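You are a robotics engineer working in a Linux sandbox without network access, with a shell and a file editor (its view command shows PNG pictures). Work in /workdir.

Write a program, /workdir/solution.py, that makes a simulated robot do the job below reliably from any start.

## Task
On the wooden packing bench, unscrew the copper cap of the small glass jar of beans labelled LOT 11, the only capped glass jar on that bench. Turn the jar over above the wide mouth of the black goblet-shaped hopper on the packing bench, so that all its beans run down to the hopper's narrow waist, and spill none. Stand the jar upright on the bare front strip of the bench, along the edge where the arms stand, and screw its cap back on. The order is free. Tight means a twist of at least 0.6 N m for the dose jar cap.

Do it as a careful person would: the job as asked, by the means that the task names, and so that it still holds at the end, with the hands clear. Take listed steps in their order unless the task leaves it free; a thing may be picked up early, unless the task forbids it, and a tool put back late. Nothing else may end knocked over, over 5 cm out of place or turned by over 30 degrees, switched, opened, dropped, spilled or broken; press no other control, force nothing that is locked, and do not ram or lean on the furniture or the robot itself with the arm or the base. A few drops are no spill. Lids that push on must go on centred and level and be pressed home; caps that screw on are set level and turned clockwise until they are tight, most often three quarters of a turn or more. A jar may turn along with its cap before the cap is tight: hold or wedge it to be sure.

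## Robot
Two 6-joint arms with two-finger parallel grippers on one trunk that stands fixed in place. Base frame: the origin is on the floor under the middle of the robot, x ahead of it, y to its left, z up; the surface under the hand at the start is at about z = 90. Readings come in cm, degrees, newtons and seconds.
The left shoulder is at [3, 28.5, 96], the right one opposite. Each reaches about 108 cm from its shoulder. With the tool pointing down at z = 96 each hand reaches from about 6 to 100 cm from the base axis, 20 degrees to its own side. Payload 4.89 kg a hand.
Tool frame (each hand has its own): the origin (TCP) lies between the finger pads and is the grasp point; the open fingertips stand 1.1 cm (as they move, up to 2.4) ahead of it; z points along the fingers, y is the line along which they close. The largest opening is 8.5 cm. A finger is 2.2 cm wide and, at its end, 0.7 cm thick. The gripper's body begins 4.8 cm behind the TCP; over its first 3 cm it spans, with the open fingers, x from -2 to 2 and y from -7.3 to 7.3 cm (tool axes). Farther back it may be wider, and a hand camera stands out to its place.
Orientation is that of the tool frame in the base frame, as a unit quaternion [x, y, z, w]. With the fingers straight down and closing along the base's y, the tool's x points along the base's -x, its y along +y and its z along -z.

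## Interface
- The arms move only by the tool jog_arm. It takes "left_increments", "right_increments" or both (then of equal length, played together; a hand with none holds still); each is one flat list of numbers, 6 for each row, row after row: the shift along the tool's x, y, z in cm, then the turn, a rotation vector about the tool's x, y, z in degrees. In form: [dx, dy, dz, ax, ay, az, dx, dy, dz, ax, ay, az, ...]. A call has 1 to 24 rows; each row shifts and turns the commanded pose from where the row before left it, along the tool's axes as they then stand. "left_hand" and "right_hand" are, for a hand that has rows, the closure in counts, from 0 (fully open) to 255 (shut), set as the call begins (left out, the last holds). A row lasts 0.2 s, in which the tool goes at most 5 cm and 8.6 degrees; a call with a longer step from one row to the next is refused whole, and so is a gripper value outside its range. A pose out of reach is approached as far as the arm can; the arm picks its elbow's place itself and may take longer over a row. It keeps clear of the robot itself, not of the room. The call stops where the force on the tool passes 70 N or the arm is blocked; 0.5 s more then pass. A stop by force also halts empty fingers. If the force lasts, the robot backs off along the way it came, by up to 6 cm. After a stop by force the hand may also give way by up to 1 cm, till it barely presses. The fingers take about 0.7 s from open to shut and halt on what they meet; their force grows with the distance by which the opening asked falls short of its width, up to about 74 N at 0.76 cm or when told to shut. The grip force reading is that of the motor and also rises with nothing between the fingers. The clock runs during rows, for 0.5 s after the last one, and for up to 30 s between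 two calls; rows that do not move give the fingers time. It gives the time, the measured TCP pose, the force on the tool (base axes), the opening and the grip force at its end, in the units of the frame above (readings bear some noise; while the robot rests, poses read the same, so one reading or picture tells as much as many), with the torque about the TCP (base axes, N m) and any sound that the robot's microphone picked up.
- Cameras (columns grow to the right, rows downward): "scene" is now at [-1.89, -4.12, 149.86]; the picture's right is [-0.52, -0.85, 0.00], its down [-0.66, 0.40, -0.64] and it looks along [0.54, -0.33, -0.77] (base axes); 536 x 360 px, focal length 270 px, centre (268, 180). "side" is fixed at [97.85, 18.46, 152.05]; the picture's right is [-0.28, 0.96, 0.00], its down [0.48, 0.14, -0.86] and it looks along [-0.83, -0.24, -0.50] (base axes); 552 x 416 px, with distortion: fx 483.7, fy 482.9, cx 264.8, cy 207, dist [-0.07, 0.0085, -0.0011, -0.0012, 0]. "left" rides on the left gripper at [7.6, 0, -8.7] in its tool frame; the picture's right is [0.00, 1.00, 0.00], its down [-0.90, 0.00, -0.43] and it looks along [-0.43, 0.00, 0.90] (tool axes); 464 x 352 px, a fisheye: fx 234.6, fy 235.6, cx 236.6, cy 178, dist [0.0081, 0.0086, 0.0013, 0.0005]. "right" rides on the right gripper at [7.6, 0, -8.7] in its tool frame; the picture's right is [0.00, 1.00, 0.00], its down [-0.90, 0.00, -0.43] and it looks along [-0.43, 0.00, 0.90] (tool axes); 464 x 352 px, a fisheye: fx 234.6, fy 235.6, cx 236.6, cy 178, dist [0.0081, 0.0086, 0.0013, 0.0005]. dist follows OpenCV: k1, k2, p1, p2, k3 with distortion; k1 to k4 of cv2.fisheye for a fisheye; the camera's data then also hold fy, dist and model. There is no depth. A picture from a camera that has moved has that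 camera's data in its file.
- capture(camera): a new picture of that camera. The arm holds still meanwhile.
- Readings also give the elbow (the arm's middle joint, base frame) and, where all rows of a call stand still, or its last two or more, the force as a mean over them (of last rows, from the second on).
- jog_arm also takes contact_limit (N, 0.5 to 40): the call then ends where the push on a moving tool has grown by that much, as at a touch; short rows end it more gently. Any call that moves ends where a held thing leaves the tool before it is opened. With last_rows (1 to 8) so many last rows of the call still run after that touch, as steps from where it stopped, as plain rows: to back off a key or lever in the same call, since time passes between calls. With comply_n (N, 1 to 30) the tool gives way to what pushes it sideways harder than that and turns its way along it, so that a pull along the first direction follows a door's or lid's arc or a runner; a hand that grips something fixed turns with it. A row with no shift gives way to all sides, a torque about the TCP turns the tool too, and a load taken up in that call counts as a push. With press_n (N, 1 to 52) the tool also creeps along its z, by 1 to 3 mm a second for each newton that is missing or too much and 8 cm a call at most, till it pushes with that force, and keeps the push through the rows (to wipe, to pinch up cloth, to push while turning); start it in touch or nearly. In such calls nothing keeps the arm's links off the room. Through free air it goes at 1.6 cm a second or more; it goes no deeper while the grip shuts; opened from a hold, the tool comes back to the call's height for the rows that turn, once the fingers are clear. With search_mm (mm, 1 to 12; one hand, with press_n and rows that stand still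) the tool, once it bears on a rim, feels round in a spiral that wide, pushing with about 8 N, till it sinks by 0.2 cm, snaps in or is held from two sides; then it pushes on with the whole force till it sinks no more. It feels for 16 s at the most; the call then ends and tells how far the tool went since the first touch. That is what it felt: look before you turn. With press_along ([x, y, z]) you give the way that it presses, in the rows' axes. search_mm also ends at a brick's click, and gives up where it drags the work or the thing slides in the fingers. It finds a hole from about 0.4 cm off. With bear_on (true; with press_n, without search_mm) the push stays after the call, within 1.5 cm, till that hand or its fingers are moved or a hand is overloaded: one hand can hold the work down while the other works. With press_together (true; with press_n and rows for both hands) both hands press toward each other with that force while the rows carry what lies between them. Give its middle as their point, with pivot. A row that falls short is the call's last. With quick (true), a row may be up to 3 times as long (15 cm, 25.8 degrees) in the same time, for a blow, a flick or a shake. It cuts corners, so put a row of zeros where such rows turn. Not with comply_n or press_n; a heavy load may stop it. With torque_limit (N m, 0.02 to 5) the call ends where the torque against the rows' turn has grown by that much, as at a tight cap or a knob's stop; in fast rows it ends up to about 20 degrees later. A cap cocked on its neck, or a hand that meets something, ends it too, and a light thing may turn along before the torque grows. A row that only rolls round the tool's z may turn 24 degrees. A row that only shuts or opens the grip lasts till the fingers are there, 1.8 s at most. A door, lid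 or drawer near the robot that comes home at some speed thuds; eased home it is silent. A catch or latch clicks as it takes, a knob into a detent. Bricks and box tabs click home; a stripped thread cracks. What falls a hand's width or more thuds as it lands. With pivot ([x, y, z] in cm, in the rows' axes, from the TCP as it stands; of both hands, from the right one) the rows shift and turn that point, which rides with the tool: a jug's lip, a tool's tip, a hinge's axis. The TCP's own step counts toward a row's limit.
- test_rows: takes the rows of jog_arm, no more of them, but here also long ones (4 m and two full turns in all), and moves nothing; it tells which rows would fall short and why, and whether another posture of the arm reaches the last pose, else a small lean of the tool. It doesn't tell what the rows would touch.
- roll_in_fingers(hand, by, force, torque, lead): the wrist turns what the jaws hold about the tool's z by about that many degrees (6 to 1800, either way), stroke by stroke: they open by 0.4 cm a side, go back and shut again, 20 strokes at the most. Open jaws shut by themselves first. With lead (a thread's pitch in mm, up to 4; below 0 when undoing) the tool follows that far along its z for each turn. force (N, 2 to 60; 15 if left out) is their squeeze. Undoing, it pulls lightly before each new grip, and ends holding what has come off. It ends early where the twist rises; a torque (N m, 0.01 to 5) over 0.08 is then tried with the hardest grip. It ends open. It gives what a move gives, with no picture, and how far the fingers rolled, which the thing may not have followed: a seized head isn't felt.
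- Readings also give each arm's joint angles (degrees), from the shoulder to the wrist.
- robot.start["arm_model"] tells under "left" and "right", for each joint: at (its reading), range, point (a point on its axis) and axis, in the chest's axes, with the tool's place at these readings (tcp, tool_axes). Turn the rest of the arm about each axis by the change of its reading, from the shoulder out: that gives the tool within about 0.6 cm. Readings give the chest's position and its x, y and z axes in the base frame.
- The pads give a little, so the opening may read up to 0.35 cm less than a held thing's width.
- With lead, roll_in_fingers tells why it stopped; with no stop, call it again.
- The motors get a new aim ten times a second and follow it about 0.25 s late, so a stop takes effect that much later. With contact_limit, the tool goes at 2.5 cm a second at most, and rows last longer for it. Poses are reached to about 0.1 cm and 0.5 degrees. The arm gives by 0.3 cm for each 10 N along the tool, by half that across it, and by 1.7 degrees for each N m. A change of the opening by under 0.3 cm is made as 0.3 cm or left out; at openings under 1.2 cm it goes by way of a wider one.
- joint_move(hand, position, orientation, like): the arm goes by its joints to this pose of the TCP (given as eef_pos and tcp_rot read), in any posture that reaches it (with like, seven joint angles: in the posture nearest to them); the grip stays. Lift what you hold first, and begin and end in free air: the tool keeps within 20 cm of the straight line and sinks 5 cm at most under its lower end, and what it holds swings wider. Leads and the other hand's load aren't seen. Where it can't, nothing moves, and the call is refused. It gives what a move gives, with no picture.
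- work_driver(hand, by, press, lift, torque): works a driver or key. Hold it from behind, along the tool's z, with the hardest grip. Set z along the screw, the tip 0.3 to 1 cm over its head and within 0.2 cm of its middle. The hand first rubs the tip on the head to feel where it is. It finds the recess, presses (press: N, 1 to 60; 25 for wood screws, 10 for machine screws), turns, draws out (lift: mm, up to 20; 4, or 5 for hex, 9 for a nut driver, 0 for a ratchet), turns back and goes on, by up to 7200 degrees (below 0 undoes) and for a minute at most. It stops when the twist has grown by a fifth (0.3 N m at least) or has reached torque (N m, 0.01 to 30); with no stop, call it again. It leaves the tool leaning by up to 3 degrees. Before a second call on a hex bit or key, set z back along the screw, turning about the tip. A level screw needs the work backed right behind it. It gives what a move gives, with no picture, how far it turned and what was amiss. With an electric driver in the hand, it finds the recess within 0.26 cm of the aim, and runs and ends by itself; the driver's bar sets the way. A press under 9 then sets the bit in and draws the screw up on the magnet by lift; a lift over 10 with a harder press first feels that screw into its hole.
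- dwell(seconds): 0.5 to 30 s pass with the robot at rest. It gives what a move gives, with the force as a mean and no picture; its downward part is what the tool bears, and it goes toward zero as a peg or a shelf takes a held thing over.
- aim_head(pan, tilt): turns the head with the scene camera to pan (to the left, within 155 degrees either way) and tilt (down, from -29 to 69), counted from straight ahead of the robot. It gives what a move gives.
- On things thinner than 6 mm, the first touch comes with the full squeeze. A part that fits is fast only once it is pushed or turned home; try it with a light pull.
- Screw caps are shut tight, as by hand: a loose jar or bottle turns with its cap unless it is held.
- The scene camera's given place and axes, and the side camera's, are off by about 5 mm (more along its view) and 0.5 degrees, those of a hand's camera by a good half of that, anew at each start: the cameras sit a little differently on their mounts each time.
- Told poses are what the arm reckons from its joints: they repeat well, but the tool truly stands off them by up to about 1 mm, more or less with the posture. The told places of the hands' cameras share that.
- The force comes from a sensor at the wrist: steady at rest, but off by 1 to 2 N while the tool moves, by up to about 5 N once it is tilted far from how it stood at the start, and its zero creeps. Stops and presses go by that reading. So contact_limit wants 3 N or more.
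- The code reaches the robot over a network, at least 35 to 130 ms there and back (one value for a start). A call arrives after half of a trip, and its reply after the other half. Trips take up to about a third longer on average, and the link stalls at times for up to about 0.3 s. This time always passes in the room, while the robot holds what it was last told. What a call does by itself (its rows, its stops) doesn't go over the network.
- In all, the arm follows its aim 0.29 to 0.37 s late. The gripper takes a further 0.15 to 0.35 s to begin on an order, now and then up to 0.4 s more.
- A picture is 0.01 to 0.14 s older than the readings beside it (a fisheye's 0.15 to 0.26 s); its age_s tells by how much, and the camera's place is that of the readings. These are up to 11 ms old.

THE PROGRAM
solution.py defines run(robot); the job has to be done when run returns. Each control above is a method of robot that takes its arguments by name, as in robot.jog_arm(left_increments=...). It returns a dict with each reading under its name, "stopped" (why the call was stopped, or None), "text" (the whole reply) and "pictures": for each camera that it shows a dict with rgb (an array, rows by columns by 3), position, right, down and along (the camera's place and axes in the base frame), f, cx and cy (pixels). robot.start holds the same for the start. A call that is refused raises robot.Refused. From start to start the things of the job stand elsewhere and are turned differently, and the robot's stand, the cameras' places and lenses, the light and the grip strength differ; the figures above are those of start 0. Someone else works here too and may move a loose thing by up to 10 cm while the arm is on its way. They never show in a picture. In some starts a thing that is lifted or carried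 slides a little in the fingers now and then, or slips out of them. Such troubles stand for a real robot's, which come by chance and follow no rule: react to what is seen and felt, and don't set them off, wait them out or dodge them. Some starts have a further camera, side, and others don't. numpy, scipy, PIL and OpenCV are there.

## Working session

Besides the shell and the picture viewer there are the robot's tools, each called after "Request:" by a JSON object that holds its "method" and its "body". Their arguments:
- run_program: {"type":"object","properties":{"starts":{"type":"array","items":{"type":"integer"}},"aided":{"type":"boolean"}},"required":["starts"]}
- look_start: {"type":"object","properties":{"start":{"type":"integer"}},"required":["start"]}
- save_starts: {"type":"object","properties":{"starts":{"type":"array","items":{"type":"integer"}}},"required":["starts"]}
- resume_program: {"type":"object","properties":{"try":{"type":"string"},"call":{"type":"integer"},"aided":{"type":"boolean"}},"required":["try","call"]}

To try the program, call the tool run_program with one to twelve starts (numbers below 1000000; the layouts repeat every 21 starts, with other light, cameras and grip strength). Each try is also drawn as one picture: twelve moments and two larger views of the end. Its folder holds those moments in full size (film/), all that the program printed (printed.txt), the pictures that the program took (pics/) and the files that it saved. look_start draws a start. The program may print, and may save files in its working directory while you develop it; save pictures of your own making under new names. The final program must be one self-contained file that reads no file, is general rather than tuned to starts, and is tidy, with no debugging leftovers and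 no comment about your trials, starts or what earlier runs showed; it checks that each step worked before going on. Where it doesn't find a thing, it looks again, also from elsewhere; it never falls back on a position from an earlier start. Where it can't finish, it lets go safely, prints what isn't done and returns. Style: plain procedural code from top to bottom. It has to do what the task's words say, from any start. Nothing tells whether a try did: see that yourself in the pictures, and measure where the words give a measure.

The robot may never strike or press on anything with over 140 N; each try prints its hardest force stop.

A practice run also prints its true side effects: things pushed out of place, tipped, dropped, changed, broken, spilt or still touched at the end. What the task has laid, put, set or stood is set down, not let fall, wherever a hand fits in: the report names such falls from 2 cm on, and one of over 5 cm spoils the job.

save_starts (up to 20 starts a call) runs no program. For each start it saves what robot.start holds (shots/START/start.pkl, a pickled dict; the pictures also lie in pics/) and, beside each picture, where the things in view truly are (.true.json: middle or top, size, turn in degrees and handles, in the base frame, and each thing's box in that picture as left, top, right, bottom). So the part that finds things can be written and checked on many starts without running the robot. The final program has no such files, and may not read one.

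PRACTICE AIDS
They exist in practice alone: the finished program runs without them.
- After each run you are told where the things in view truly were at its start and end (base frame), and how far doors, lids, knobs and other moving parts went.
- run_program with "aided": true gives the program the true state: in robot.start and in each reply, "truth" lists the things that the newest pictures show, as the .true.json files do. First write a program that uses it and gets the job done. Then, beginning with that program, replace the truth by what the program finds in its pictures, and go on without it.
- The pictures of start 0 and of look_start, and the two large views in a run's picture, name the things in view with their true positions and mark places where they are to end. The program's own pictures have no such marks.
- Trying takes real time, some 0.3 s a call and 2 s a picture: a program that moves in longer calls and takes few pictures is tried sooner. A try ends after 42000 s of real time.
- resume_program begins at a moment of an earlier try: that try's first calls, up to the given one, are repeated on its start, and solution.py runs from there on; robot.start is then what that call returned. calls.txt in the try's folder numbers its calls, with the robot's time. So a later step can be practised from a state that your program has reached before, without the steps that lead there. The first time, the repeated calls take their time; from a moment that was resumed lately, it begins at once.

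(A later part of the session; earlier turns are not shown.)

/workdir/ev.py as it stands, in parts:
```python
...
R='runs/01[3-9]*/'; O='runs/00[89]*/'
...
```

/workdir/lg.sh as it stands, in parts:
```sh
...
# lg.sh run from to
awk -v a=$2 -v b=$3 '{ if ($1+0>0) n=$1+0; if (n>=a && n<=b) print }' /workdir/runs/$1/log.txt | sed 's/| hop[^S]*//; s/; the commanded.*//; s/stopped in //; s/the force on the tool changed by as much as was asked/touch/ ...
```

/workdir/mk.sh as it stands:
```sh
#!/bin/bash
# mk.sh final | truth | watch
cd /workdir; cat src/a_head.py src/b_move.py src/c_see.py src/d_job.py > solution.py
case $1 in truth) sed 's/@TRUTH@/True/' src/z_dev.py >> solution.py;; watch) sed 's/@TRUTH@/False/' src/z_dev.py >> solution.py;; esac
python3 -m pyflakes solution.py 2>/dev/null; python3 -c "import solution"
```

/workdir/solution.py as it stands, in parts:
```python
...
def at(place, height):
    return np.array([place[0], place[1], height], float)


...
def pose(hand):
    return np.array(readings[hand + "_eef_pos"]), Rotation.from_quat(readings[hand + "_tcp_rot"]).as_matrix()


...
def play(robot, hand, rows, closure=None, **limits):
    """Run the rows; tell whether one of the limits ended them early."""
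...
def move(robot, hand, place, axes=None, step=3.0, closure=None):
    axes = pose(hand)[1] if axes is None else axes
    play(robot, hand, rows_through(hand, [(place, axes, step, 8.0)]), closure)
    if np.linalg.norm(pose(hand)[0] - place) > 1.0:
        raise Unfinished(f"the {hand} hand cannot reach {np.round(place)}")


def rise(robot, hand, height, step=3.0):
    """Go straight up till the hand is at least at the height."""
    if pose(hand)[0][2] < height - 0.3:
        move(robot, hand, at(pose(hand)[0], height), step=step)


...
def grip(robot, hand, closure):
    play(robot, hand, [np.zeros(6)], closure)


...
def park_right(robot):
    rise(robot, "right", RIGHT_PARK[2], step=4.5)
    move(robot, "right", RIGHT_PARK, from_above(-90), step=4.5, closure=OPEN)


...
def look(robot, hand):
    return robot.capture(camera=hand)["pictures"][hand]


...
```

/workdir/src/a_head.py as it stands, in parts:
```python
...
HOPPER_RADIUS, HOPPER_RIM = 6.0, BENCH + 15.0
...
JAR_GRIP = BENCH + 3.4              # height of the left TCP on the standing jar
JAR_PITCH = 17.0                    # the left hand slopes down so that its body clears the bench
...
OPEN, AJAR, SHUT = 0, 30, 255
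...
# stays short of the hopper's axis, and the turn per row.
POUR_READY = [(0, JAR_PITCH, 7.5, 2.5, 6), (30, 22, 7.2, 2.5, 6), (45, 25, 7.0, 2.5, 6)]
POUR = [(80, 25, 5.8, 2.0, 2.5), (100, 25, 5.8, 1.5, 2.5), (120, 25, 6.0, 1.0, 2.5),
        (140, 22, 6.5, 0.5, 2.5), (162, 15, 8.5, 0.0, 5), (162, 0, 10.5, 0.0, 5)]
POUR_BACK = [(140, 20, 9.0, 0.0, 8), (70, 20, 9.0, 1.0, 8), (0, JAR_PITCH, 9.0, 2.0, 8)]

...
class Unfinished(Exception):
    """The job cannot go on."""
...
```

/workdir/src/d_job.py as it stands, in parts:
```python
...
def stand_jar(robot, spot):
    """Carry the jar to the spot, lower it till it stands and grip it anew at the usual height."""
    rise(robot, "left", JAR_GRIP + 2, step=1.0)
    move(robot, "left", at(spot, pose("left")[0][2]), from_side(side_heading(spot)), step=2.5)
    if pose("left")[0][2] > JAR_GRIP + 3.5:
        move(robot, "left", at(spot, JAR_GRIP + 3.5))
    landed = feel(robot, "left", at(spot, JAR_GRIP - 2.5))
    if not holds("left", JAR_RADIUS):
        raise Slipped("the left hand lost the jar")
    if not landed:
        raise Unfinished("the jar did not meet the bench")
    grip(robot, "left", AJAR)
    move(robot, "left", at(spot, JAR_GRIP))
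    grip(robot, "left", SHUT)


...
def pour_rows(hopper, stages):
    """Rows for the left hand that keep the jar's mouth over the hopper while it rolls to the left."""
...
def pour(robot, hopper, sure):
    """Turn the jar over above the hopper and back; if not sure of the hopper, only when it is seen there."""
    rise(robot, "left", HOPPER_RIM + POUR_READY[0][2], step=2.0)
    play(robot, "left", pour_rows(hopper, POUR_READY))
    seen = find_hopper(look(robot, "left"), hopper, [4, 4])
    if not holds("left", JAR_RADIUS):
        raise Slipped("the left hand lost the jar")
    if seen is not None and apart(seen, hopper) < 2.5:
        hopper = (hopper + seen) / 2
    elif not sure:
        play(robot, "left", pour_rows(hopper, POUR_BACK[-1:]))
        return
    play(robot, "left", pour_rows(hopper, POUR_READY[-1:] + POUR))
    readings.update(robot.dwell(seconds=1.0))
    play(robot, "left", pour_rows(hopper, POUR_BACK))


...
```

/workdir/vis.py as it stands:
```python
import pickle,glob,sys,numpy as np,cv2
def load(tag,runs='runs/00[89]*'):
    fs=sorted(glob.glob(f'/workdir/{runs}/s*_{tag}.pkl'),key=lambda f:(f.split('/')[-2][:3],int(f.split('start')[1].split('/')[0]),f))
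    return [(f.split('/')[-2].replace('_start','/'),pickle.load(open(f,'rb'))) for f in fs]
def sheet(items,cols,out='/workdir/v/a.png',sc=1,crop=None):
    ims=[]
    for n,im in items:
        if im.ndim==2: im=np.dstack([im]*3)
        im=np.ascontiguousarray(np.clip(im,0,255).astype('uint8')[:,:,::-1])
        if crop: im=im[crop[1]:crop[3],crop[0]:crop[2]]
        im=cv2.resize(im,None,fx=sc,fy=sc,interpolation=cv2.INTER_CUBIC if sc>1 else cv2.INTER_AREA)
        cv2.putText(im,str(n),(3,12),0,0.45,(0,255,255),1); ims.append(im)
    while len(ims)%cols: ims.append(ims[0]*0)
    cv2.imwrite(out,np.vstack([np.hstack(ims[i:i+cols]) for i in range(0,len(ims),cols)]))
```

Request:
{"method": "run_program", "body": {"starts": [64,65,67,68,73,74,75,76], "aided": true}}

```text
start 64: the program ran to its end; ended at 308 s after 162 calls; force stops 0; side effects: none; picture: runs/019_start64/film.png
truly, at the start (base frame, cm): single dose jar middle [43.0, 10.0, 93.7], turned 90.0 degrees; spare hopper middle [43.0, -13.2, 97.5], turned -99.0 degrees; bench edge top [37.5, 5.0, 90.0], turned -90.0 degrees; dose jar cap middle [43.0, 10.0, 97.1], turned 90.0 degrees; decaf stamp middle [55.0, -25.0, 93.5], turned -90.0 degrees; index card middle [58.0, -9.0, 90.1], turned -87.0 degrees; passed stamp middle [55.0, -32.5, 93.5], turned -90.0 degrees
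truly, at the end (base frame, cm): single dose jar middle [34.9, 8.0, 93.7], turned 158.0 degrees; spare hopper middle [43.0, -13.2, 97.5], turned -99.0 degrees; bench edge top [37.5, 5.0, 90.0], turned -90.0 degrees; dose jar cap middle [34.9, 8.0, 97.1], turned -115.0 degrees; dosing cup middle [61.0, 15.0, 93.3], turned -90.0 degrees; passed stamp middle [55.0, -32.5, 93.5], turned -90.0 degrees; sample pouch middle [62.0, -63.0, 90.6]; index card middle [58.0, -9.0, 90.1], turned -87.0 degrees; decaf stamp middle [55.0, -25.0, 93.5], turned -90.0 degrees; caddy tin middle [69.0, 3.0, 96.0], turned -90.0 degrees
Done.

start 65: the program ran to its end; ended at 126 s after 69 calls; force stops 1, the hardest at 82 N; side effects: old hopper tipped; old hopper was pushed out of place; dose jar is still touched; picture: runs/019_start65/film.png
truly, at the start (base frame, cm): single dose jar middle [48.0, 10.0, 93.7], turned 90.0 degrees; spare hopper middle [40.9, -19.3, 97.5], turned 30.0 degrees; bench edge top [42.5, 5.0, 90.0], turned -90.0 degrees; dose jar cap middle [48.0, 10.0, 97.1], turned 90.0 degrees
truly, at the end (base frame, cm): single dose jar middle [39.5, 20.9, 94.5], turned 111.0 degrees; spare hopper middle [41.0, -28.7, 94.8], turned 7.0 degrees; bench edge top [42.5, 5.0, 90.0], turned -90.0 degrees; dose jar cap middle [46.5, 9.1, 90.7], turned 85.0 degrees; dosing cup middle [66.0, 15.0, 93.3], turned -90.0 degrees; probe thermometer middle [59.9, 34.3, 90.9], turned -100.0 degrees; roasted bean jar middle [76.0, 25.0, 95.0], turned -90.0 degrees; cup of grounds middle [72.0, 38.0, 93.3], turned -90.0 degrees; caddy tin middle [74.0, 3.0, 96.0], turned -90.0 degrees; index card middle [63.0, -9.0, 90.1], turned -87.0 degrees;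 bench brush middle [60.0, 57.0, 90.7], turned -82.0 degrees; passed stamp middle [60.0, -32.5, 93.5], turned -90.0 degrees
Stopped early: the left hand cannot reach [40. 21. 97.].
Not done: empty the jar, stand the jar on the strip, screw the cap on, clear the hands (the left arm was stopped: stopped in row 1 (left hand): the force on the tool passed its limit at 82 N (the readings are from after the stop); the commanded pose is now the measured one).

start 67: the program ran to its end; ended at 264 s after 137 calls; force stops 0; side effects: none; picture: runs/019_start67/film.png
truly, at the start (base frame, cm): single dose jar middle [43.0, 10.0, 93.7], turned 90.0 degrees; spare hopper middle [43.8, -3.5, 97.5], turned 163.0 degrees; bench edge top [37.5, 5.0, 90.0], turned -90.0 degrees; dose jar cap middle [43.0, 10.0, 97.1], turned 90.0 degrees; decaf stamp middle [55.0, -25.0, 93.5], turned -90.0 degrees
truly, at the end (base frame, cm): single dose jar middle [35.0, 15.8, 93.7], turned 102.0 degrees; spare hopper middle [43.8, -3.5, 97.5], turned 163.0 degrees; bench edge top [37.5, 5.0, 90.0], turned -90.0 degrees; dose jar cap middle [35.0, 15.8, 97.1], turned -103.0 degrees; dosing cup middle [61.0, 15.0, 93.3], turned -90.0 degrees; passed stamp middle [55.0, -32.5, 93.5], turned -90.0 degrees; sample pouch middle [62.0, -63.0, 90.6]; probe thermometer middle [54.9, 34.3, 90.9], turned -100.0 degrees; decaf stamp middle [55.0, -25.0, 93.5], turned -90.0 degrees
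Done.

start 68: the program ran to its end; ended at 829 s after 377 calls; force stops 0; side effects: none; picture: runs/019_start68/film.png
truly, at the start (base frame, cm): single dose jar middle [48.0, 15.0, 93.7], turned 90.0 degrees; spare hopper middle [37.0, -0.7, 97.5], turned -116.0 degrees; bench edge top [42.5, 10.0, 90.0], turned -90.0 degrees; dose jar cap middle [48.0, 15.0, 97.1], turned 90.0 degrees; decaf stamp middle [60.0, -20.0, 93.5], turned -90.0 degrees; index card middle [63.0, -4.0, 90.1], turned -87.0 degrees; passed stamp middle [60.0, -27.5, 93.5], turned -90.0 degrees
truly, at the end (base frame, cm): single dose jar middle [39.9, 18.9, 93.7], turned 107.0 degrees; spare hopper middle [37.0, -0.7, 97.5], turned -116.0 degrees; bench edge top [42.5, 10.0, 90.0], turned -90.0 degrees; dose jar cap middle [39.7, 18.9, 98.2], turned 158.0 degrees; dosing cup middle [66.0, 20.0, 93.3], turned -90.0 degrees; probe thermometer middle [59.9, 39.3, 90.9], turned -100.0 degrees; sample pouch middle [67.0, -58.0, 90.6]; index card middle [63.0, -4.0, 90.1], turned -87.0 degrees
Stopped early: the cap does not go on tight.
Not done: screw the cap on.

start 73: the program ran to its end; ended at 275 s after 137 calls; force stops 0; side effects: none; picture: runs/019_start73/film.png
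truly, at the start (base frame, cm): single dose jar middle [48.0, 10.0, 93.7], turned 90.0 degrees; spare hopper middle [49.6, -24.0, 97.5], turned -176.0 degrees; bench edge top [42.5, 5.0, 90.0], turned -90.0 degrees; dose jar cap middle [48.0, 10.0, 97.1], turned 90.0 degrees
truly, at the end (base frame, cm): single dose jar middle [40.1, 8.0, 93.7], turned 76.0 degrees; spare hopper middle [49.6, -24.0, 97.5], turned -176.0 degrees; bench edge top [42.5, 5.0, 90.0], turned -90.0 degrees; dose jar cap middle [40.1, 8.0, 97.1], turned -112.0 degrees; dosing cup middle [66.0, 15.0, 93.3], turned -90.0 degrees; index card middle [63.0, -9.0, 90.1], turned -87.0 degrees; passed stamp middle [60.0, -32.5, 93.5], turned -90.0 degrees; caddy tin middle [74.0, 3.0, 96.0], turned -90.0 degrees
Done.

start 74: the program ran to its end; ended at 755 s after 367 calls; force stops 0; side effects: none; picture: runs/019_start74/film.png
truly, at the start (base frame, cm): single dose jar middle [48.0, 5.0, 93.7], turned 90.0 degrees; spare hopper middle [39.0, -13.1, 97.5], turned 100.0 degrees; bench edge top [42.5, 0.0, 90.0], turned -90.0 degrees; dose jar cap middle [48.0, 5.0, 97.1], turned 90.0 degrees
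truly, at the end (base frame, cm): single dose jar middle [39.7, 7.9, 93.7], turned 86.0 degrees; spare hopper middle [39.0, -13.1, 97.5], turned 100.0 degrees; bench edge top [42.5, 0.0, 90.0], turned -90.0 degrees; dose jar cap middle [39.4, 8.0, 98.2], turned -60.0 degrees; dosing cup middle [66.0, 10.0, 93.3], turned -90.0 degrees; passed stamp middle [60.0, -37.5, 93.5], turned -90.0 degrees; probe thermometer middle [59.9, 29.3, 90.9], turned -100.0 degrees; decaf stamp middle [60.0, -30.0, 93.5], turned -90.0 degrees
Stopped early: the cap does not go on tight.
Not done: screw the cap on.

start 75: the program ran to its end; ended at 261 s after 133 calls; force stops 0; side effects: none; picture: runs/019_start75/film.png
truly, at the start (base frame, cm): single dose jar middle [43.0, 5.0, 93.7], turned 90.0 degrees; spare hopper middle [44.0, -15.4, 97.5], turned -147.0 degrees; bench edge top [37.5, 0.0, 90.0], turned -90.0 degrees; dose jar cap middle [43.0, 5.0, 97.1], turned 90.0 degrees; dosing cup middle [61.0, 10.0, 93.3], turned -90.0 degrees; decaf stamp middle [55.0, -30.0, 93.5], turned -90.0 degrees
truly, at the end (base frame, cm): single dose jar middle [35.1, 8.0, 93.7], turned 87.0 degrees; spare hopper middle [44.0, -15.4, 97.5], turned -147.0 degrees; bench edge top [37.5, 0.0, 90.0], turned -90.0 degrees; dose jar cap middle [35.1, 8.0, 97.1], turned 83.0 degrees; passed stamp middle [55.0, -37.5, 93.5], turned -90.0 degrees; dosing cup middle [61.0, 10.0, 93.3], turned -90.0 degrees; decaf stamp middle [55.0, -30.0, 93.5], turned -90.0 degrees; probe thermometer middle [54.9, 29.3, 90.9], turned -100.0 degrees; sample pouch middle [62.0, -68.0, 90.6]; ink pad middle [67.0, -42.0, 90.8], turned -90.0 degrees; index card middle [58.0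, -14.0, 90.1], turned -87.0 degrees
Done.

start 76: the program ran to its end; ended at 132 s after 71 calls; force stops 0; side effects: none; picture: runs/019_start76/film.png
truly, at the start (base frame, cm): single dose jar middle [53.0, 10.0, 93.7], turned 90.0 degrees; spare hopper middle [41.2, -22.1, 97.5], turned -56.0 degrees; bench edge top [47.5, 5.0, 90.0], turned -90.0 degrees; dose jar cap middle [53.0, 10.0, 97.1], turned 90.0 degrees
truly, at the end (base frame, cm): single dose jar middle [45.2, 7.9, 93.7], turned 86.0 degrees; spare hopper middle [41.2, -22.1, 97.5], turned -56.0 degrees; bench edge top [47.5, 5.0, 90.0], turned -90.0 degrees; dose jar cap middle [56.6, 8.1, 90.7], turned 60.0 degrees; dosing cup middle [71.0, 15.0, 93.3], turned -90.0 degrees; index card middle [68.0, -9.0, 90.1], turned -87.0 degrees; caddy tin middle [79.0, 3.0, 96.0], turned -90.0 degrees
Stopped early: forced.
Not done: empty the jar, stand the jar on the strip, screw the cap on.
```

```bash
cd /workdir && awk '{ if ($1+0>0) n=$1+0; if (n>=46) print }' runs/019_start65/log.txt | sed 's/Tz [^|]*//; s/; the commanded.*//; s/<empty_jar//; s/<open_jar//; s/| cap [^|]*//' | cut -c1-260 | grep -v "^  File\|^    "
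```

```text
46 t86.1 twist<unscrew r [39.84  8.04 98.79] F [-0.5, 0.2, 0.2] | jar [39.8, 8.0, 93.8] y86.0 t0 rel [ 0.33  0.04 -0.14] w5.12 | hop [40.9, -19.3] 
47 t88.0 feel<unscrew r [ 39.85   7.98 100.56] F [-0.9, 0.1, -0.5] | jar [39.8, 8.0, 93.8] y86.0 t0 rel [ 0.33  0.05 -0.14] w5.12 | hop [40.9, -19.3] 
PRINT FAULT carry
48 t89.3 move<lay_cap r [ 46.41   8.98 100.56] F [-0.7, 0.3, -0.4] | jar [39.8, 8.0, 93.8] y86.0 t0 rel [ 0.34  0.04 -0.13] w5.12 | hop [40.9, -19.3] 
49 t90.6 grip<drop<lay_cap r [ 46.4    8.98 100.55] F [-0.5, 0.3, -0.2] | jar [39.8, 8.0, 93.8] y86.0 t0 rel [ 0.34  0.04 -0.13] w5.12 | hop [40.9, -19.3] 
50 t91.5 grip r [ 46.4    8.98 100.55] F [-0.4, 0.3, -0.4] | jar [39.8, 8.0, 93.8] y86.0 t0 rel [ 0.33  0.05 -0.14] w5.12 | hop [40.9, -19.3] 
51 t92.8 move<rise<locate_cap r [ 46.29   9.   108.03] F [-0.4, -0.1, -0.1] | jar [39.8, 8.0, 93.8] y86.0 t0 rel [ 0.34  0.04 -0.13] w5.12 | hop [40.9, -19.3] 
52 t94.0 move<locate_cap r [ 46.41   9.06 108.04] F [-0.3, -0.3, -0.1] | jar [39.8, 8.0, 93.8] y86.0 t0 rel [ 0.34  0.04 -0.13] w5.12 | hop [40.9, -19.3] 
  SEE 6 locate_cap find_cap [46.48  8.98 90.7 ] err [-0.02 -0.12] score 0.72
54 t95.8 move<rise<park_right r [ 46.52   8.98 121.94] F [-0.8, 0.3, 0.0] | jar [39.8, 8.0, 93.8] y86.0 t0 rel [ 0.34  0.04 -0.13] w5.12 | hop [40.9, -19.3] 
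55 t99.5 move<park_right r [ 35.8  -51.97 121.72] F [0.3, 0.6, -0.4] | jar [39.9, 8.0, 93.8] y86.0 t0 rel [ 0.35 -0.03 -0.09] w5.12 | hop [40.9, -19.3] 
56 t102.5 move<locate_hopper r [ 46.18 -19.92 127.77] F [0.0, -0.5, -0.9] | jar [39.9, 8.0, 93.8] y86.0 t0 rel [ 0.35 -0.02 -0.07] w5.12 | hop [40.9, -19.3] 
  SEE 7 locate_hopper find_hopper [ 40.64 -19.22 105.  ] err [-0.26  0.08] score 0.73
58 t106.2 move<park_right<locate_hopper r [ 35.87 -52.03 121.94] F [-0.5, 0.6, -0.3] | jar [39.8, 8.0, 93.8] y86.0 t0 rel [ 0.33  0.01 -0.16] w5.12 | hop [40.9, -19.3] 
59 t108.9 move<rise<pour<pour l [ 39.89   8.03 112.49] F [-2.2, 0.8, -1.2] | jar [40.0, 8.1, 108.0] y87.0 t5 rel [-4.27 -0.1   1.4 ] w5.12 | hop [40.9, -19.3] 
60 t113.8 pour<pour l [ 37.21 -23.19 112.04] F [-2.0, 0.9, -1.8] | jar [35.3, -25.5, 108.7] y95.0 t39 rel [-4.24 -0.01  1.46] w5.12 | hop [41.0, -28.7] 
  SEE 8 pour find_hopper None err None score 0.01
62 t115.9 pour<pour l [ 39.37 -20.75 114.01] F [-1.8, -0.1, -1.2] | jar [39.5, -20.8, 109.5] y69.0 t6 rel [-4.28 -0.04  1.44] w5.12 | hop [41.0, -28.7] 
63 t116.8 move<park_right<clamp_jar r [ 35.98 -51.97 122.05] F [-0.6, 0.6, 0.1] | jar [39.5, -20.8, 109.5] y69.0 t5 rel [-4.26 -0.07  1.43] w5.12 | hop [41.0, -28.7] 
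64 t120.8 move<stand_jar<clamp_jar l [ 39.98  20.98 113.8 ] F [-2.6, 0.5, -0.8] | jar [40.0, 20.9, 108.9] y111.0 t9 rel [-4.68  0.04  1.45] w5.08 | hop [41.0, -28.7] 
65 t122.7 move<stand_jar<clamp_jar l [40.72 20.94 98.48] F [16.8, 6.0, 48.8] | jar [40.4, 20.9, 93.8] y111.0 t2 rel [-4.6  -0.07  0.9 ] w5.12 | hop [41.0, -28.7] 
PRINT Stopped early: the left hand cannot reach [40. 21. 97.].
66 t123.6 grip<let_go r [ 35.98 -52.02 122.02] F [-0.4, 0.3, 0.1] | jar [40.3, 20.9, 93.8] y111.0 t1 rel [-4.54 -0.1   0.82] w5.12 | hop [41.0, -28.7] 
67 t124.5 move<park_right<let_go r [ 35.97 -52.01 122.01] F [-0.2, 0.3, -0.1] | jar [40.3, 20.9, 93.8] y111.0 t1 rel [-4.52 -0.1   0.82] w5.12 | hop [41.0, -28.7] 
68 t125.4 move<stand_jar<let_go l [39.76 20.9  98.23] F [13.3, 0.8, 42.3] | jar [39.3, 20.9, 93.8] y111.0 t0 rel [-4.37 -0.03  0.86] w5.12 | hop [41.0, -28.7] 
69 t126.4 move<stand_jar<let_go l [39.74 20.95 98.04] F [-2.6, 0.8, -0.9] | jar [39.5, 20.9, 94.5] y111.0 t0 rel [-3.45  0.03  0.81] w5.12 | hop [41.0, -28.7] STOP stopped in row 1 (left hand): the force on the tool passed its limit at 82 N (the readings are f
PRINT Not done: empty the jar, stand the jar on the strip, screw the cap on, clear the hands (the left arm was stopped: stopped in row 1 (left hand): the force on the tool passed its limit at 82 N (the readings are from after the stop)
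```

View /workdir/runs/019_start65/film.png

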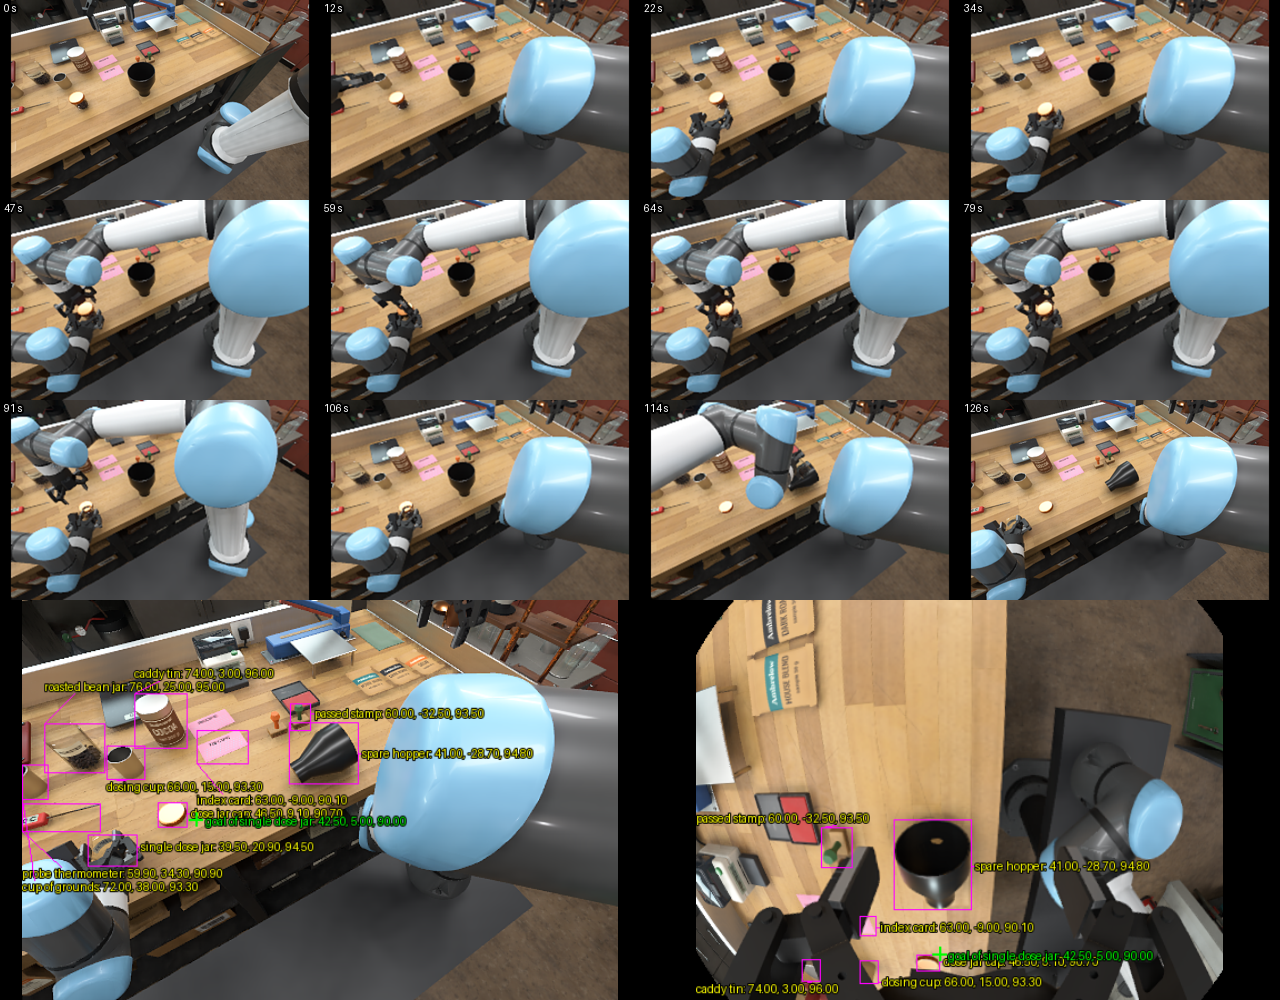

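```bash
cd /workdir && cat > t8.py <<'EOF'
import glob,pickle,numpy as np
from vis import sheet
items=[]
for f in sorted(glob.glob('runs/01[89]*/s*pour_find_hopper.pkl'))[:15]:
    d=pickle.load(open(f,'rb')); p,R=d['left']
    rel=R.T@(np.array(d['K']['single dose jar']['centre'])-p)
    items.append((f.split('/')[1][9:]+' %.1f %.1f'%(rel[0],rel[2]),d['pic']['rgb']))
sheet(items,5,crop=(90,50,390,330),sc=1)
EOF
python3 t8.py
for r in 68 74; do echo == $r; n=$(grep -n FAULT runs/019_start$r/log.txt | cut -d: -f1); sed -n "$n,$((n+24))p" runs/019_start$r/log.txt | sed 's/| jar [^|]*//; s/| hop [^S]*//; s/; the commanded.*//; s/<close_jar//; s/stopped in //; s/the force on the tool changed by as much as was asked/touch/' | cut -c1-190; done
```

```text
== 68
PRINT FAULT offseat
98 t203.1 move<lower_cap<seat_cap<seat_cap r [ 40.54  19.54 100.92] F [0.0, -0.4, 0.2] Tz -0.01  | cap [40.6, 19.6, 99.5] y169.0 t0 rel [ 0.08 -0.01  1.42] w6.21 
99 t205.4 feel<lower_cap<lower_cap<seat_cap<seat_cap r [40.55 19.54 99.62] F [0.4, -0.5, 1.2] Tz 0.01  | cap [40.6, 19.6, 98.2] y169.0 t0 rel [ 0.07 -0.02  1.42] w6.21 STOP row 8 (right hand
100 t206.8 grip<lower_cap<lower_cap<seat_cap<seat_cap r [40.55 19.54 99.62] F [0.3, -0.7, 0.8] Tz 0.01  | cap [51.4, 26.2, 90.7] y69.0 t180 w7.51 
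101 t207.8 move<seat_cap<seat_cap r [39.74 18.96 98.87] F [0.2, -0.2, 0.3] Tz 0.0  | cap [51.4, 26.2, 90.7] y69.0 t180 w7.51 
102 t210.1 grip<seat_cap<seat_cap r [39.75 18.95 98.89] F [0.9, -0.5, 1.0] Tz -0.03  | cap [51.4, 26.2, 90.7] y69.0 t180 w5.24 
103 t211.5 grip r [39.75 18.95 98.89] F [0.3, -0.1, 0.3] Tz 0.0  | cap [51.4, 26.2, 90.7] y69.0 t180 w8.52 
104 t213.1 move<rise<locate_cap r [ 39.74  18.92 107.95] F [-0.2, -0.4, -0.3] Tz -0.01  | cap [51.4, 26.2, 90.7] y69.0 t180 w8.52 
105 t214.6 move<locate_cap r [ 39.79  18.99 108.01] F [0.1, -0.3, -0.2] Tz -0.02  | cap [51.4, 26.2, 90.7] y69.0 t180 w8.52 
  SEE 11 locate_cap find_cap [51.45 26.31 90.7 ] err [0.05 0.11] score 0.84
107 t216.8 move r [ 51.45  26.29 108.02] F [-0.2, -0.4, 0.6] Tz -0.01  | cap [51.4, 26.2, 90.7] y69.0 t180 w8.52 
108 t218.5 move<centre r [51.54 26.31 95.12] F [0.2, -0.7, 0.2] Tz 0.01  | cap [51.4, 26.2, 90.7] y69.0 t180 rel [-0.16  0.02  4.42] w8.52 
109 t220.7 feel<centre r [51.43 26.38 91.94] F [-0.1, -0.3, 0.4] Tz 0.0  | cap [51.4, 26.2, 90.7] y69.0 t180 rel [-0.12  0.13  1.24] w8.52 
110 t223.2 grip<centre r [51.42 26.39 91.98] F [0.0, -0.5, 0.6] Tz 0.01  | cap [51.3, 26.3, 90.7] y69.0 t180 rel [-0.15  0.01  1.28] w6.24 
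111 t224.6 grip<centre r [51.42 26.39 91.98] F [0.2, -0.4, 0.1] Tz 0.01  | cap [51.3, 26.3, 90.7] y69.0 t180 rel [-0.15  0.01  1.28] w8.52 
112 t226.2 twist<centre r [51.4  26.37 91.98] F [0.0, -0.4, 0.4] Tz 0.0  | cap [51.3, 26.3, 90.7] y69.0 t180 rel [0.   0.13 1.28] w8.52 
113 t228.7 grip<centre r [51.36 26.36 92.06] F [0.6, -0.1, 2.0] Tz 0.01  | cap [51.4, 26.4, 90.7] y70.0 t180 rel [-0.   -0.05  1.36] w6.15 
114 t230.5 move<rise<seat_cap<seat_cap r [ 51.39  26.4  100.95] F [0.4, -0.2, -0.5] Tz -0.01  | cap [51.4, 26.4, 99.6] y69.0 t180 rel [ 0.01 -0.    1.35] w6.15 
115 t233.8 move<seat_cap<seat_cap r [ 39.77  18.98 100.99] F [0.6, -0.4, 0.3] Tz 0.0  | cap [39.7, 19.0, 99.6] y164.0 t180 rel [-0.03 -0.05  1.39] w6.15 
116 t236.1 feel<lower_cap<lower_cap<seat_cap<seat_cap r [39.76 18.99 99.55] F [-0.2, -0.3, 1.2] Tz 0.0  | cap [39.7, 19.0, 98.2] y164.0 t180 rel [-0.03 -0.04  1.35] w6.15 STOP row 9 (right h
117 t237.5 grip<lower_cap<lower_cap<seat_cap<seat_cap r [39.76 18.98 99.55] F [0.0, -0.7, 0.4] Tz 0.01  | cap [39.7, 19.0, 98.2] y164.0 t180 rel [-0.02 -0.05  1.35] w7.51 
118 t238.5 move<seat_cap<seat_cap r [39.77 18.99 98.87] F [0.2, -0.2, 0.7] Tz 0.02  | cap [39.7, 19.0, 98.2] y164.0 t180 rel [-0.04 -0.05  0.67] w7.51 
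119 t240.8 grip<seat_cap<seat_cap r [39.75 18.95 98.89] F [0.4, -0.3, 0.7] Tz -0.01  | cap [39.7, 19.0, 98.2] y164.0 t180 rel [-0.   -0.07  0.69] w6.24 
120 t242.0 feel<seat_cap<seat_cap r [39.75 18.96 98.89] F [0.3, -0.4, 1.0] Tz -0.01  | cap [39.7, 19.0, 98.2] y164.0 t180 rel [-0.01 -0.06  0.69] w6.24 STOP row 3 (right hand): touch
121 t245.9 twist<screw_tight r [39.73 18.99 98.89] F [-0.9, -0.1, 5.0] Tz 0.02  | cap [39.7, 19.0, 98.2] y74.0 t180 rel [-0.03  0.02  0.69] w6.24 
== 74
PRINT FAULT back
96 t184.4 move<rise<seat_cap r [ 51.25   8.21 100.43] F [-0.7, 0.2, -1.1] Tz -0.01  | cap [51.2, 8.2, 99.0] y67.0 t0 rel [-0.01  0.05  1.43] w6.19 
97 t185.5 move<seat_cap r [ 46.4    5.99 100.48] F [0.4, 0.4, -1.1] Tz -0.01  | cap [46.4, 6.0, 99.1] y67.0 t0 rel [-0.01  0.    1.38] w6.19 
98 t186.9 grip<drop<seat_cap r [ 46.41   6.   100.47] F [0.2, 0.3, -1.0] Tz -0.02  | cap [49.7, 11.5, 90.8] y-134.0 t180 w8.53 
99 t187.8 grip r [ 46.41   6.   100.48] F [0.2, 0.4, -1.4] Tz -0.02  | cap [49.7, 11.5, 90.7] y-134.0 t180 w8.53 
100 t189.0 move<rise<locate_cap r [ 46.39   5.97 108.04] F [-0.5, -0.5, -1.4] Tz -0.01  | cap [49.7, 11.5, 90.7] y-134.0 t180 w8.53 
101 t191.5 move<locate_cap r [ 46.41   6.04 107.97] F [0.2, -0.3, -0.7] Tz -0.01  | cap [49.7, 11.5, 90.7] y-134.0 t180 w8.53 
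  SEE 11 locate_cap find_cap [50.38 11.64 90.7 ] err [0.68 0.14] score 0.86
103 t193.1 move r [ 50.4   11.7  108.03] F [-0.7, -0.8, -0.3] Tz -0.01  | cap [49.7, 11.5, 90.7] y-134.0 t180 w8.53 
104 t194.7 move<centre r [50.39 11.58 95.04] F [-0.1, -0.4, -0.5] Tz -0.01  | cap [49.7, 11.5, 90.7] y-134.0 t180 rel [-0.62 -0.27  4.34] w8.53 
105 t196.6 feel<centre r [50.42 11.69 92.  ] F [-0.4, -0.1, -0.1] Tz 0.0  | cap [49.7, 11.5, 90.7] y-134.0 t180 rel [-0.72 -0.19  1.3 ] w8.53 
106 t198.6 grip<centre r [50.42 11.68 92.04] F [-0.1, 0.0, -0.2] Tz 0.0  | cap [49.8, 11.3, 90.7] y-134.0 t180 rel [-0.72  0.03  1.34] w6.24 
107 t199.9 grip<centre r [50.42 11.69 92.04] F [-0.2, -0.1, 0.0] Tz 0.0  | cap [49.8, 11.3, 90.7] y-134.0 t180 rel [-0.73  0.04  1.34] w8.48 
108 t201.3 twist<centre r [50.42 11.68 92.04] F [0.0, 0.0, -0.7] Tz -0.01  | cap [49.8, 11.3, 90.7] y-134.0 t180 rel [0.03 0.73 1.34] w8.48 
109 t203.4 grip<centre r [50.42 11.68 92.1 ] F [0.3, -0.2, 0.0] Tz 0.0  | cap [50.4, 11.6, 90.7] y-136.0 t180 rel [0.07 0.06 1.4 ] w6.11 
110 t205.0 move<rise<seat_cap<seat_cap r [ 50.42  11.69 101.06] F [-0.3, -0.2, -1.7] Tz -0.02  | cap [50.4, 11.6, 99.7] y-136.0 t180 rel [0.07 0.07 1.36] w6.11 
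111 t207.9 move<seat_cap<seat_cap r [ 39.41   8.06 101.05] F [0.0, -0.4, -0.5] Tz -0.01  | cap [39.4, 8.1, 99.6] y-53.0 t180 rel [ 0.01 -0.05  1.45] w6.11 
112 t210.0 feel<lower_cap<lower_cap<seat_cap<seat_cap r [39.35  8.08 99.6 ] F [-0.3, -0.3, -0.2] Tz 0.0  | cap [39.4, 8.1, 98.2] y-53.0 t180 rel [ 0.05 -0.    1.4 ] w6.11 STOP row 8 (right h
113 t211.3 grip<lower_cap<lower_cap<seat_cap<seat_cap r [39.34  8.08 99.6 ] F [-0.1, -0.4, -0.7] Tz 0.0  | cap [39.4, 8.1, 98.2] y-53.0 t180 rel [ 0.06 -0.    1.4 ] w7.49 
114 t212.2 move<seat_cap<seat_cap r [39.37  7.95 98.87] F [0.0, -0.2, -0.5] Tz -0.01  | cap [39.4, 8.1, 98.2] y-53.0 t180 rel [ 0.09 -0.13  0.67] w7.49 
115 t214.2 grip<seat_cap<seat_cap r [39.37  7.96 98.9 ] F [-0.2, -0.4, -0.5] Tz 0.0  | cap [39.4, 8.0, 98.2] y-53.0 t180 rel [ 0.04 -0.03  0.7 ] w6.19 
116 t215.3 feel<seat_cap<seat_cap r [39.37  7.97 98.9 ] F [-0.6, -0.2, -0.8] Tz 0.01  | cap [39.4, 8.0, 98.2] y-53.0 t180 rel [ 0.04 -0.02  0.7 ] w6.19 STOP row 3 (right hand): touch
117 t219.0 twist<screw_tight r [39.41  7.99 98.91] F [0.4, -0.6, 3.1] Tz 0.0  | cap [39.4, 7.9, 98.2] y-143.0 t180 rel [0.08 0.04 0.71] w6.19 
118 t220.7 grip<screw_tight r [39.4   7.99 98.9 ] F [0.3, -0.8, -0.7] Tz -0.01  | cap [39.4, 7.9, 98.2] y-143.0 t180 rel [0.08 0.03 0.7 ] w7.51 
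119 t223.7 move<screw_tight r [39.4   7.97 98.74] F [-0.1, -0.8, -0.5] Tz 0.0  | cap [39.4, 7.9, 98.2] y-143.0 t180 rel [-0.03  0.06  0.54] w7.51 
```

View /workdir/v/a.png

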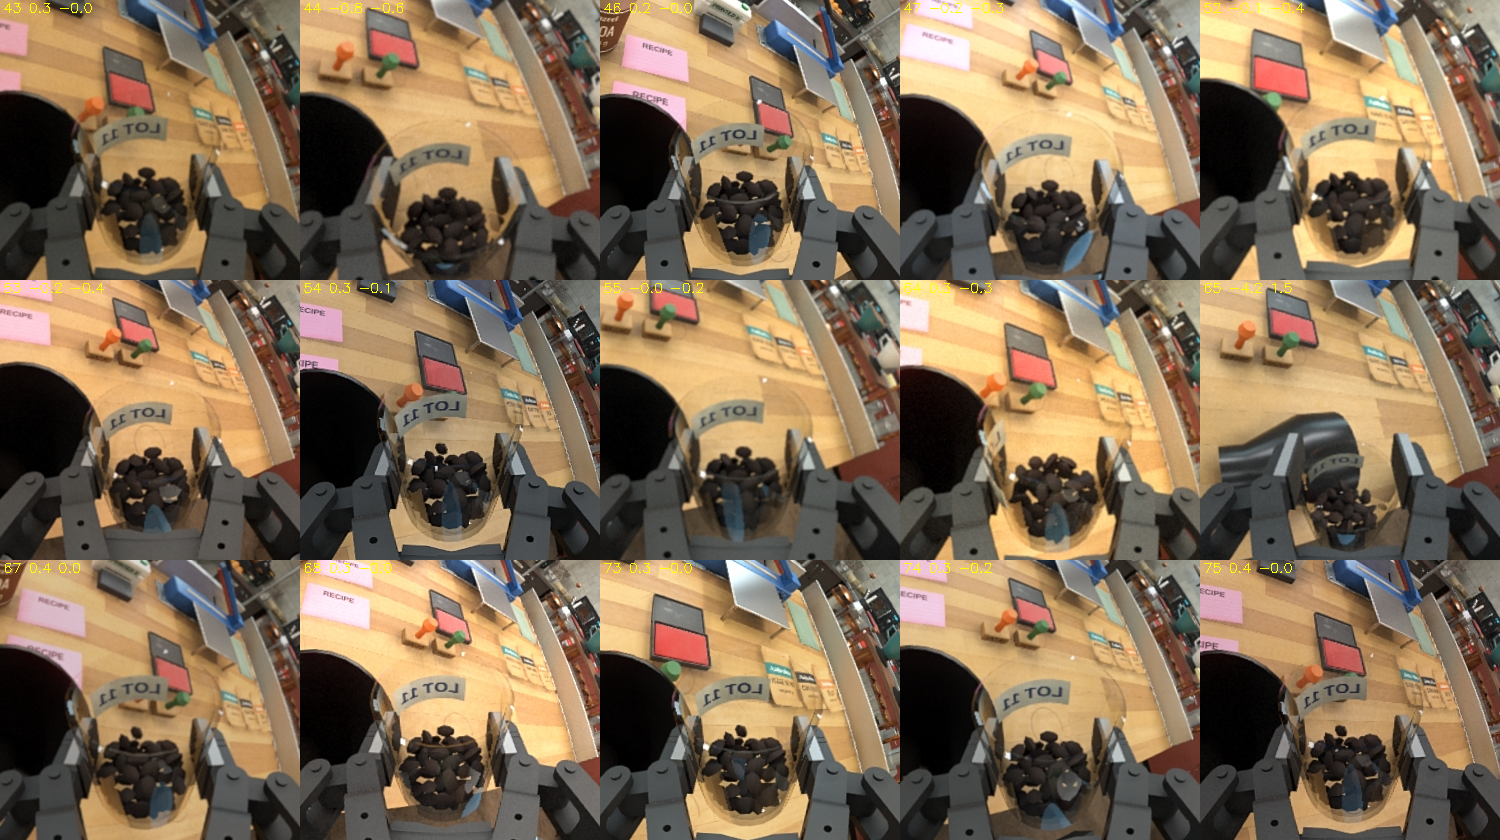

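```bash
cd /workdir && python3 - <<'EOF'
a=open('src/a_head.py').read()
a=a.replace("POUR_READY = [(0, JAR_PITCH, 7.5, 2.5, 6), (30, 22, 7.2, 2.5, 6), (45, 25, 7.0, 2.5, 6)]","POUR_READY = [(0, JAR_PITCH, 10.0, 2.5, 6), (30, 22, 10.0, 2.5, 6), (45, 25, 7.5, 2.5, 6)]")
a=a.replace("POUR_BACK = [(140, 20, 9.0, 0.0, 8), (70, 20, 9.0, 1.0, 8), (0, JAR_PITCH, 9.0, 2.0, 8)]","POUR_BACK = [(140, 20, 10.0, 0.0, 8), (70, 20, 10.0, 1.0, 8), (0, JAR_PITCH, 10.0, 2.0, 8)]")
open('src/a_head.py','w').write(a)
d=open('src/d_job.py').read()
d=d.replace('''    if pose("left")[0][2] > JAR_GRIP + 3.5:
        move(robot, "left", at(spot, JAR_GRIP + 3.5))''','''    if pose("left")[0][2] > JAR_GRIP + 6:
        move(robot, "left", at(spot, JAR_GRIP + 6))''')
d=d.replace("pour_rows(hopper, POUR_BACK[-1:])","pour_rows(hopper, POUR_READY[::-1])")
open('src/d_job.py','w').write(d)
EOF
cat > src/z_data.py <<'EOF'


def snap(robot, tag):
    p = look(robot, 'left'); N[0] += 1
    pickle.dump(dict(pic=p, K=dict(K), left=pose('left')), open('s%02d_%s.pkl' % (N[0], tag), 'wb'))
def empty_jar(robot, places):
    park_right(robot); hopper = places['hopper']; spot = places['spot']
    for s in (0, 1.5, 2.7, 4.0):
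        snap(robot, 'before')
        if s:
            grip(robot, 'left', AJAR); move(robot, 'left', at(spot, JAR_GRIP + s)); grip(robot, 'left', SHUT)
        rise(robot, 'left', HOPPER_RIM + POUR_READY[0][2], step=2.0); snap(robot, 'top')
        play(robot, 'left', pour_rows(hopper, POUR_READY)); snap(robot, 'at45')
        play(robot, 'left', pour_rows(hopper, POUR_READY[::-1]))
        stand_jar(robot, spot)
    raise Unfinished('data')
EOF
./mk.sh watch; cat src/z_data.py >> solution.py; python3 -c "import solution"
```

```text
(no output)
```

Request:
{"method": "run_program", "body": {"starts": [57,58,59,60,61,62], "aided": true}}

```text
start 57: the program ran to its end; ended at 231 s after 119 calls; force stops 0; side effects: none; picture: runs/020_start57/film.png
truly, at the start (base frame, cm): single dose jar middle [48.0, 10.0, 93.7], turned 90.0 degrees; spare hopper middle [38.5, -19.1, 97.5], turned 12.0 degrees; bench edge top [42.5, 5.0, 90.0], turned -90.0 degrees; dose jar cap middle [48.0, 10.0, 97.1], turned 90.0 degrees; decaf stamp middle [60.0, -25.0, 93.5], turned -90.0 degrees; index card middle [63.0, -9.0, 90.1], turned -87.0 degrees
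truly, at the end (base frame, cm): single dose jar middle [40.1, 8.0, 93.7], turned 85.0 degrees; spare hopper middle [38.5, -19.1, 97.5], turned 12.0 degrees; bench edge top [42.5, 5.0, 90.0], turned -90.0 degrees; dose jar cap middle [51.5, 8.0, 90.7], turned 64.0 degrees; dosing cup middle [66.0, 15.0, 93.3], turned -90.0 degrees; index card middle [63.0, -9.0, 90.1], turned -87.0 degrees; passed stamp middle [60.0, -32.5, 93.5], turned -90.0 degrees; caddy tin middle [74.0, 3.0, 96.0], turned -90.0 degrees
Stopped early: data.
Not done: empty the jar, stand the jar on the strip, screw the cap on.

start 58: the program ran to its end; ended at 230 s after 123 calls; force stops 0; side effects: none; picture: runs/020_start58/film.png
truly, at the start (base frame, cm): single dose jar middle [53.0, 5.0, 93.7], turned 90.0 degrees; spare hopper middle [55.0, -31.3, 97.5], turned 5.0 degrees; bench edge top [47.5, 0.0, 90.0], turned -90.0 degrees; dose jar cap middle [53.0, 5.0, 97.1], turned 90.0 degrees
truly, at the end (base frame, cm): single dose jar middle [45.5, 8.0, 93.7], turned 87.0 degrees; spare hopper middle [55.0, -31.3, 97.5], turned 5.0 degrees; bench edge top [47.5, 0.0, 90.0], turned -90.0 degrees; dose jar cap middle [56.9, 8.0, 90.7], turned 61.0 degrees; dosing cup middle [71.0, 10.0, 93.3], turned -90.0 degrees; probe thermometer middle [64.9, 29.3, 90.9], turned -100.0 degrees; passed stamp middle [65.0, -37.5, 93.5], turned -90.0 degrees; index card middle [68.0, -14.0, 90.1], turned -87.0 degrees
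Stopped early: data.
Not done: empty the jar, stand the jar on the strip, screw the cap on.

start 59: the program ran to its end; ended at 221 s after 119 calls; force stops 0; side effects: none; picture: runs/020_start59/film.png
truly, at the start (base frame, cm): single dose jar middle [48.0, 5.0, 93.7], turned 90.0 degrees; spare hopper middle [44.5, -9.5, 97.5], turned -53.0 degrees; bench edge top [42.5, 0.0, 90.0], turned -90.0 degrees; dose jar cap middle [48.0, 5.0, 97.1], turned 90.0 degrees; probe thermometer middle [59.9, 29.3, 90.9], turned -100.0 degrees; dosing cup middle [66.0, 10.0, 93.3], turned -90.0 degrees
truly, at the end (base frame, cm): single dose jar middle [40.1, 9.9, 93.7], turned 89.0 degrees; spare hopper middle [44.5, -9.5, 97.5], turned -53.0 degrees; bench edge top [42.5, 0.0, 90.0], turned -90.0 degrees; dose jar cap middle [51.7, 9.9, 90.7], turned 67.0 degrees; dosing cup middle [66.0, 10.0, 93.3], turned -90.0 degrees; passed stamp middle [60.0, -37.5, 93.5], turned -90.0 degrees; probe thermometer middle [59.9, 29.3, 90.9], turned -100.0 degrees; decaf stamp middle [60.0, -30.0, 93.5], turned -90.0 degrees
Stopped early: data.
Not done: empty the jar, stand the jar on the strip, screw the cap on.

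start 60: the program ran to its end; ended at 214 s after 119 calls; force stops 0; side effects: none; picture: runs/020_start60/film.png
truly, at the start (base frame, cm): single dose jar middle [53.0, 5.0, 93.7], turned 90.0 degrees; spare hopper middle [43.6, -13.6, 97.5], turned -94.0 degrees; bench edge top [47.5, 0.0, 90.0], turned -90.0 degrees; dose jar cap middle [53.0, 5.0, 97.1], turned 90.0 degrees
truly, at the end (base frame, cm): single dose jar middle [45.1, 8.0, 93.7], turned 86.0 degrees; spare hopper middle [43.6, -13.6, 97.5], turned -94.0 degrees; bench edge top [47.5, 0.0, 90.0], turned -90.0 degrees; dose jar cap middle [56.5, 7.9, 90.7], turned 61.0 degrees; dosing cup middle [71.0, 10.0, 93.3], turned -90.0 degrees; probe thermometer middle [64.9, 29.3, 90.9], turned -100.0 degrees; passed stamp middle [65.0, -37.5, 93.5], turned -90.0 degrees; index card middle [68.0, -14.0, 90.1], turned -87.0 degrees
Stopped early: data.
Not done: empty the jar, stand the jar on the strip, screw the cap on.

start 61: the program ran to its end; ended at 220 s after 119 calls; force stops 0; side effects: none; picture: runs/020_start61/film.png
truly, at the start (base frame, cm): single dose jar middle [53.0, 15.0, 93.7], turned 90.0 degrees; spare hopper middle [44.3, -6.9, 97.5], turned 48.0 degrees; bench edge top [47.5, 10.0, 90.0], turned -90.0 degrees; dose jar cap middle [53.0, 15.0, 97.1], turned 90.0 degrees; probe thermometer middle [64.9, 39.3, 90.9], turned -100.0 degrees; dosing cup middle [71.0, 20.0, 93.3], turned -90.0 degrees; decaf stamp middle [65.0, -20.0, 93.5], turned -90.0 degrees
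truly, at the end (base frame, cm): single dose jar middle [44.9, 12.4, 93.7], turned 91.0 degrees; spare hopper middle [44.3, -6.9, 97.5], turned 48.0 degrees; bench edge top [47.5, 10.0, 90.0], turned -90.0 degrees; dose jar cap middle [56.3, 12.5, 90.7], turned 57.0 degrees; dosing cup middle [71.0, 20.0, 93.3], turned -90.0 degrees; index card middle [68.0, -4.0, 90.1], turned -87.0 degrees
Stopped early: data.
Not done: empty the jar, stand the jar on the strip, screw the cap on.

start 62: the program ran to its end; ended at 220 s after 118 calls; force stops 0; side effects: none; picture: runs/020_start62/film.png
truly, at the start (base frame, cm): single dose jar middle [48.0, 10.0, 93.7], turned 90.0 degrees; spare hopper middle [43.3, -6.6, 97.5], turned 156.0 degrees; bench edge top [42.5, 5.0, 90.0], turned -90.0 degrees; dose jar cap middle [48.0, 10.0, 97.1], turned 90.0 degrees; decaf stamp middle [60.0, -25.0, 93.5], turned -90.0 degrees; index card middle [63.0, -9.0, 90.1], turned -87.0 degrees
truly, at the end (base frame, cm): single dose jar middle [39.8, 12.6, 93.7], turned 95.0 degrees; spare hopper middle [43.3, -6.6, 97.5], turned 156.0 degrees; bench edge top [42.5, 5.0, 90.0], turned -90.0 degrees; dose jar cap middle [51.1, 12.8, 90.7], turned 65.0 degrees; dosing cup middle [66.0, 15.0, 93.3], turned -90.0 degrees; passed stamp middle [60.0, -32.5, 93.5], turned -90.0 degrees; probe thermometer middle [59.9, 34.3, 90.9], turned -100.0 degrees; index card middle [63.0, -9.0, 90.1], turned -87.0 degrees
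truly, parts that move: kitchen scale tare button slides from 0 (shut) to 2 (open) mm: -0 at the start, -0 to -0 on the way, -0 at the end
Stopped early: data.
Not done: empty the jar, stand the jar on the strip, screw the cap on.
```

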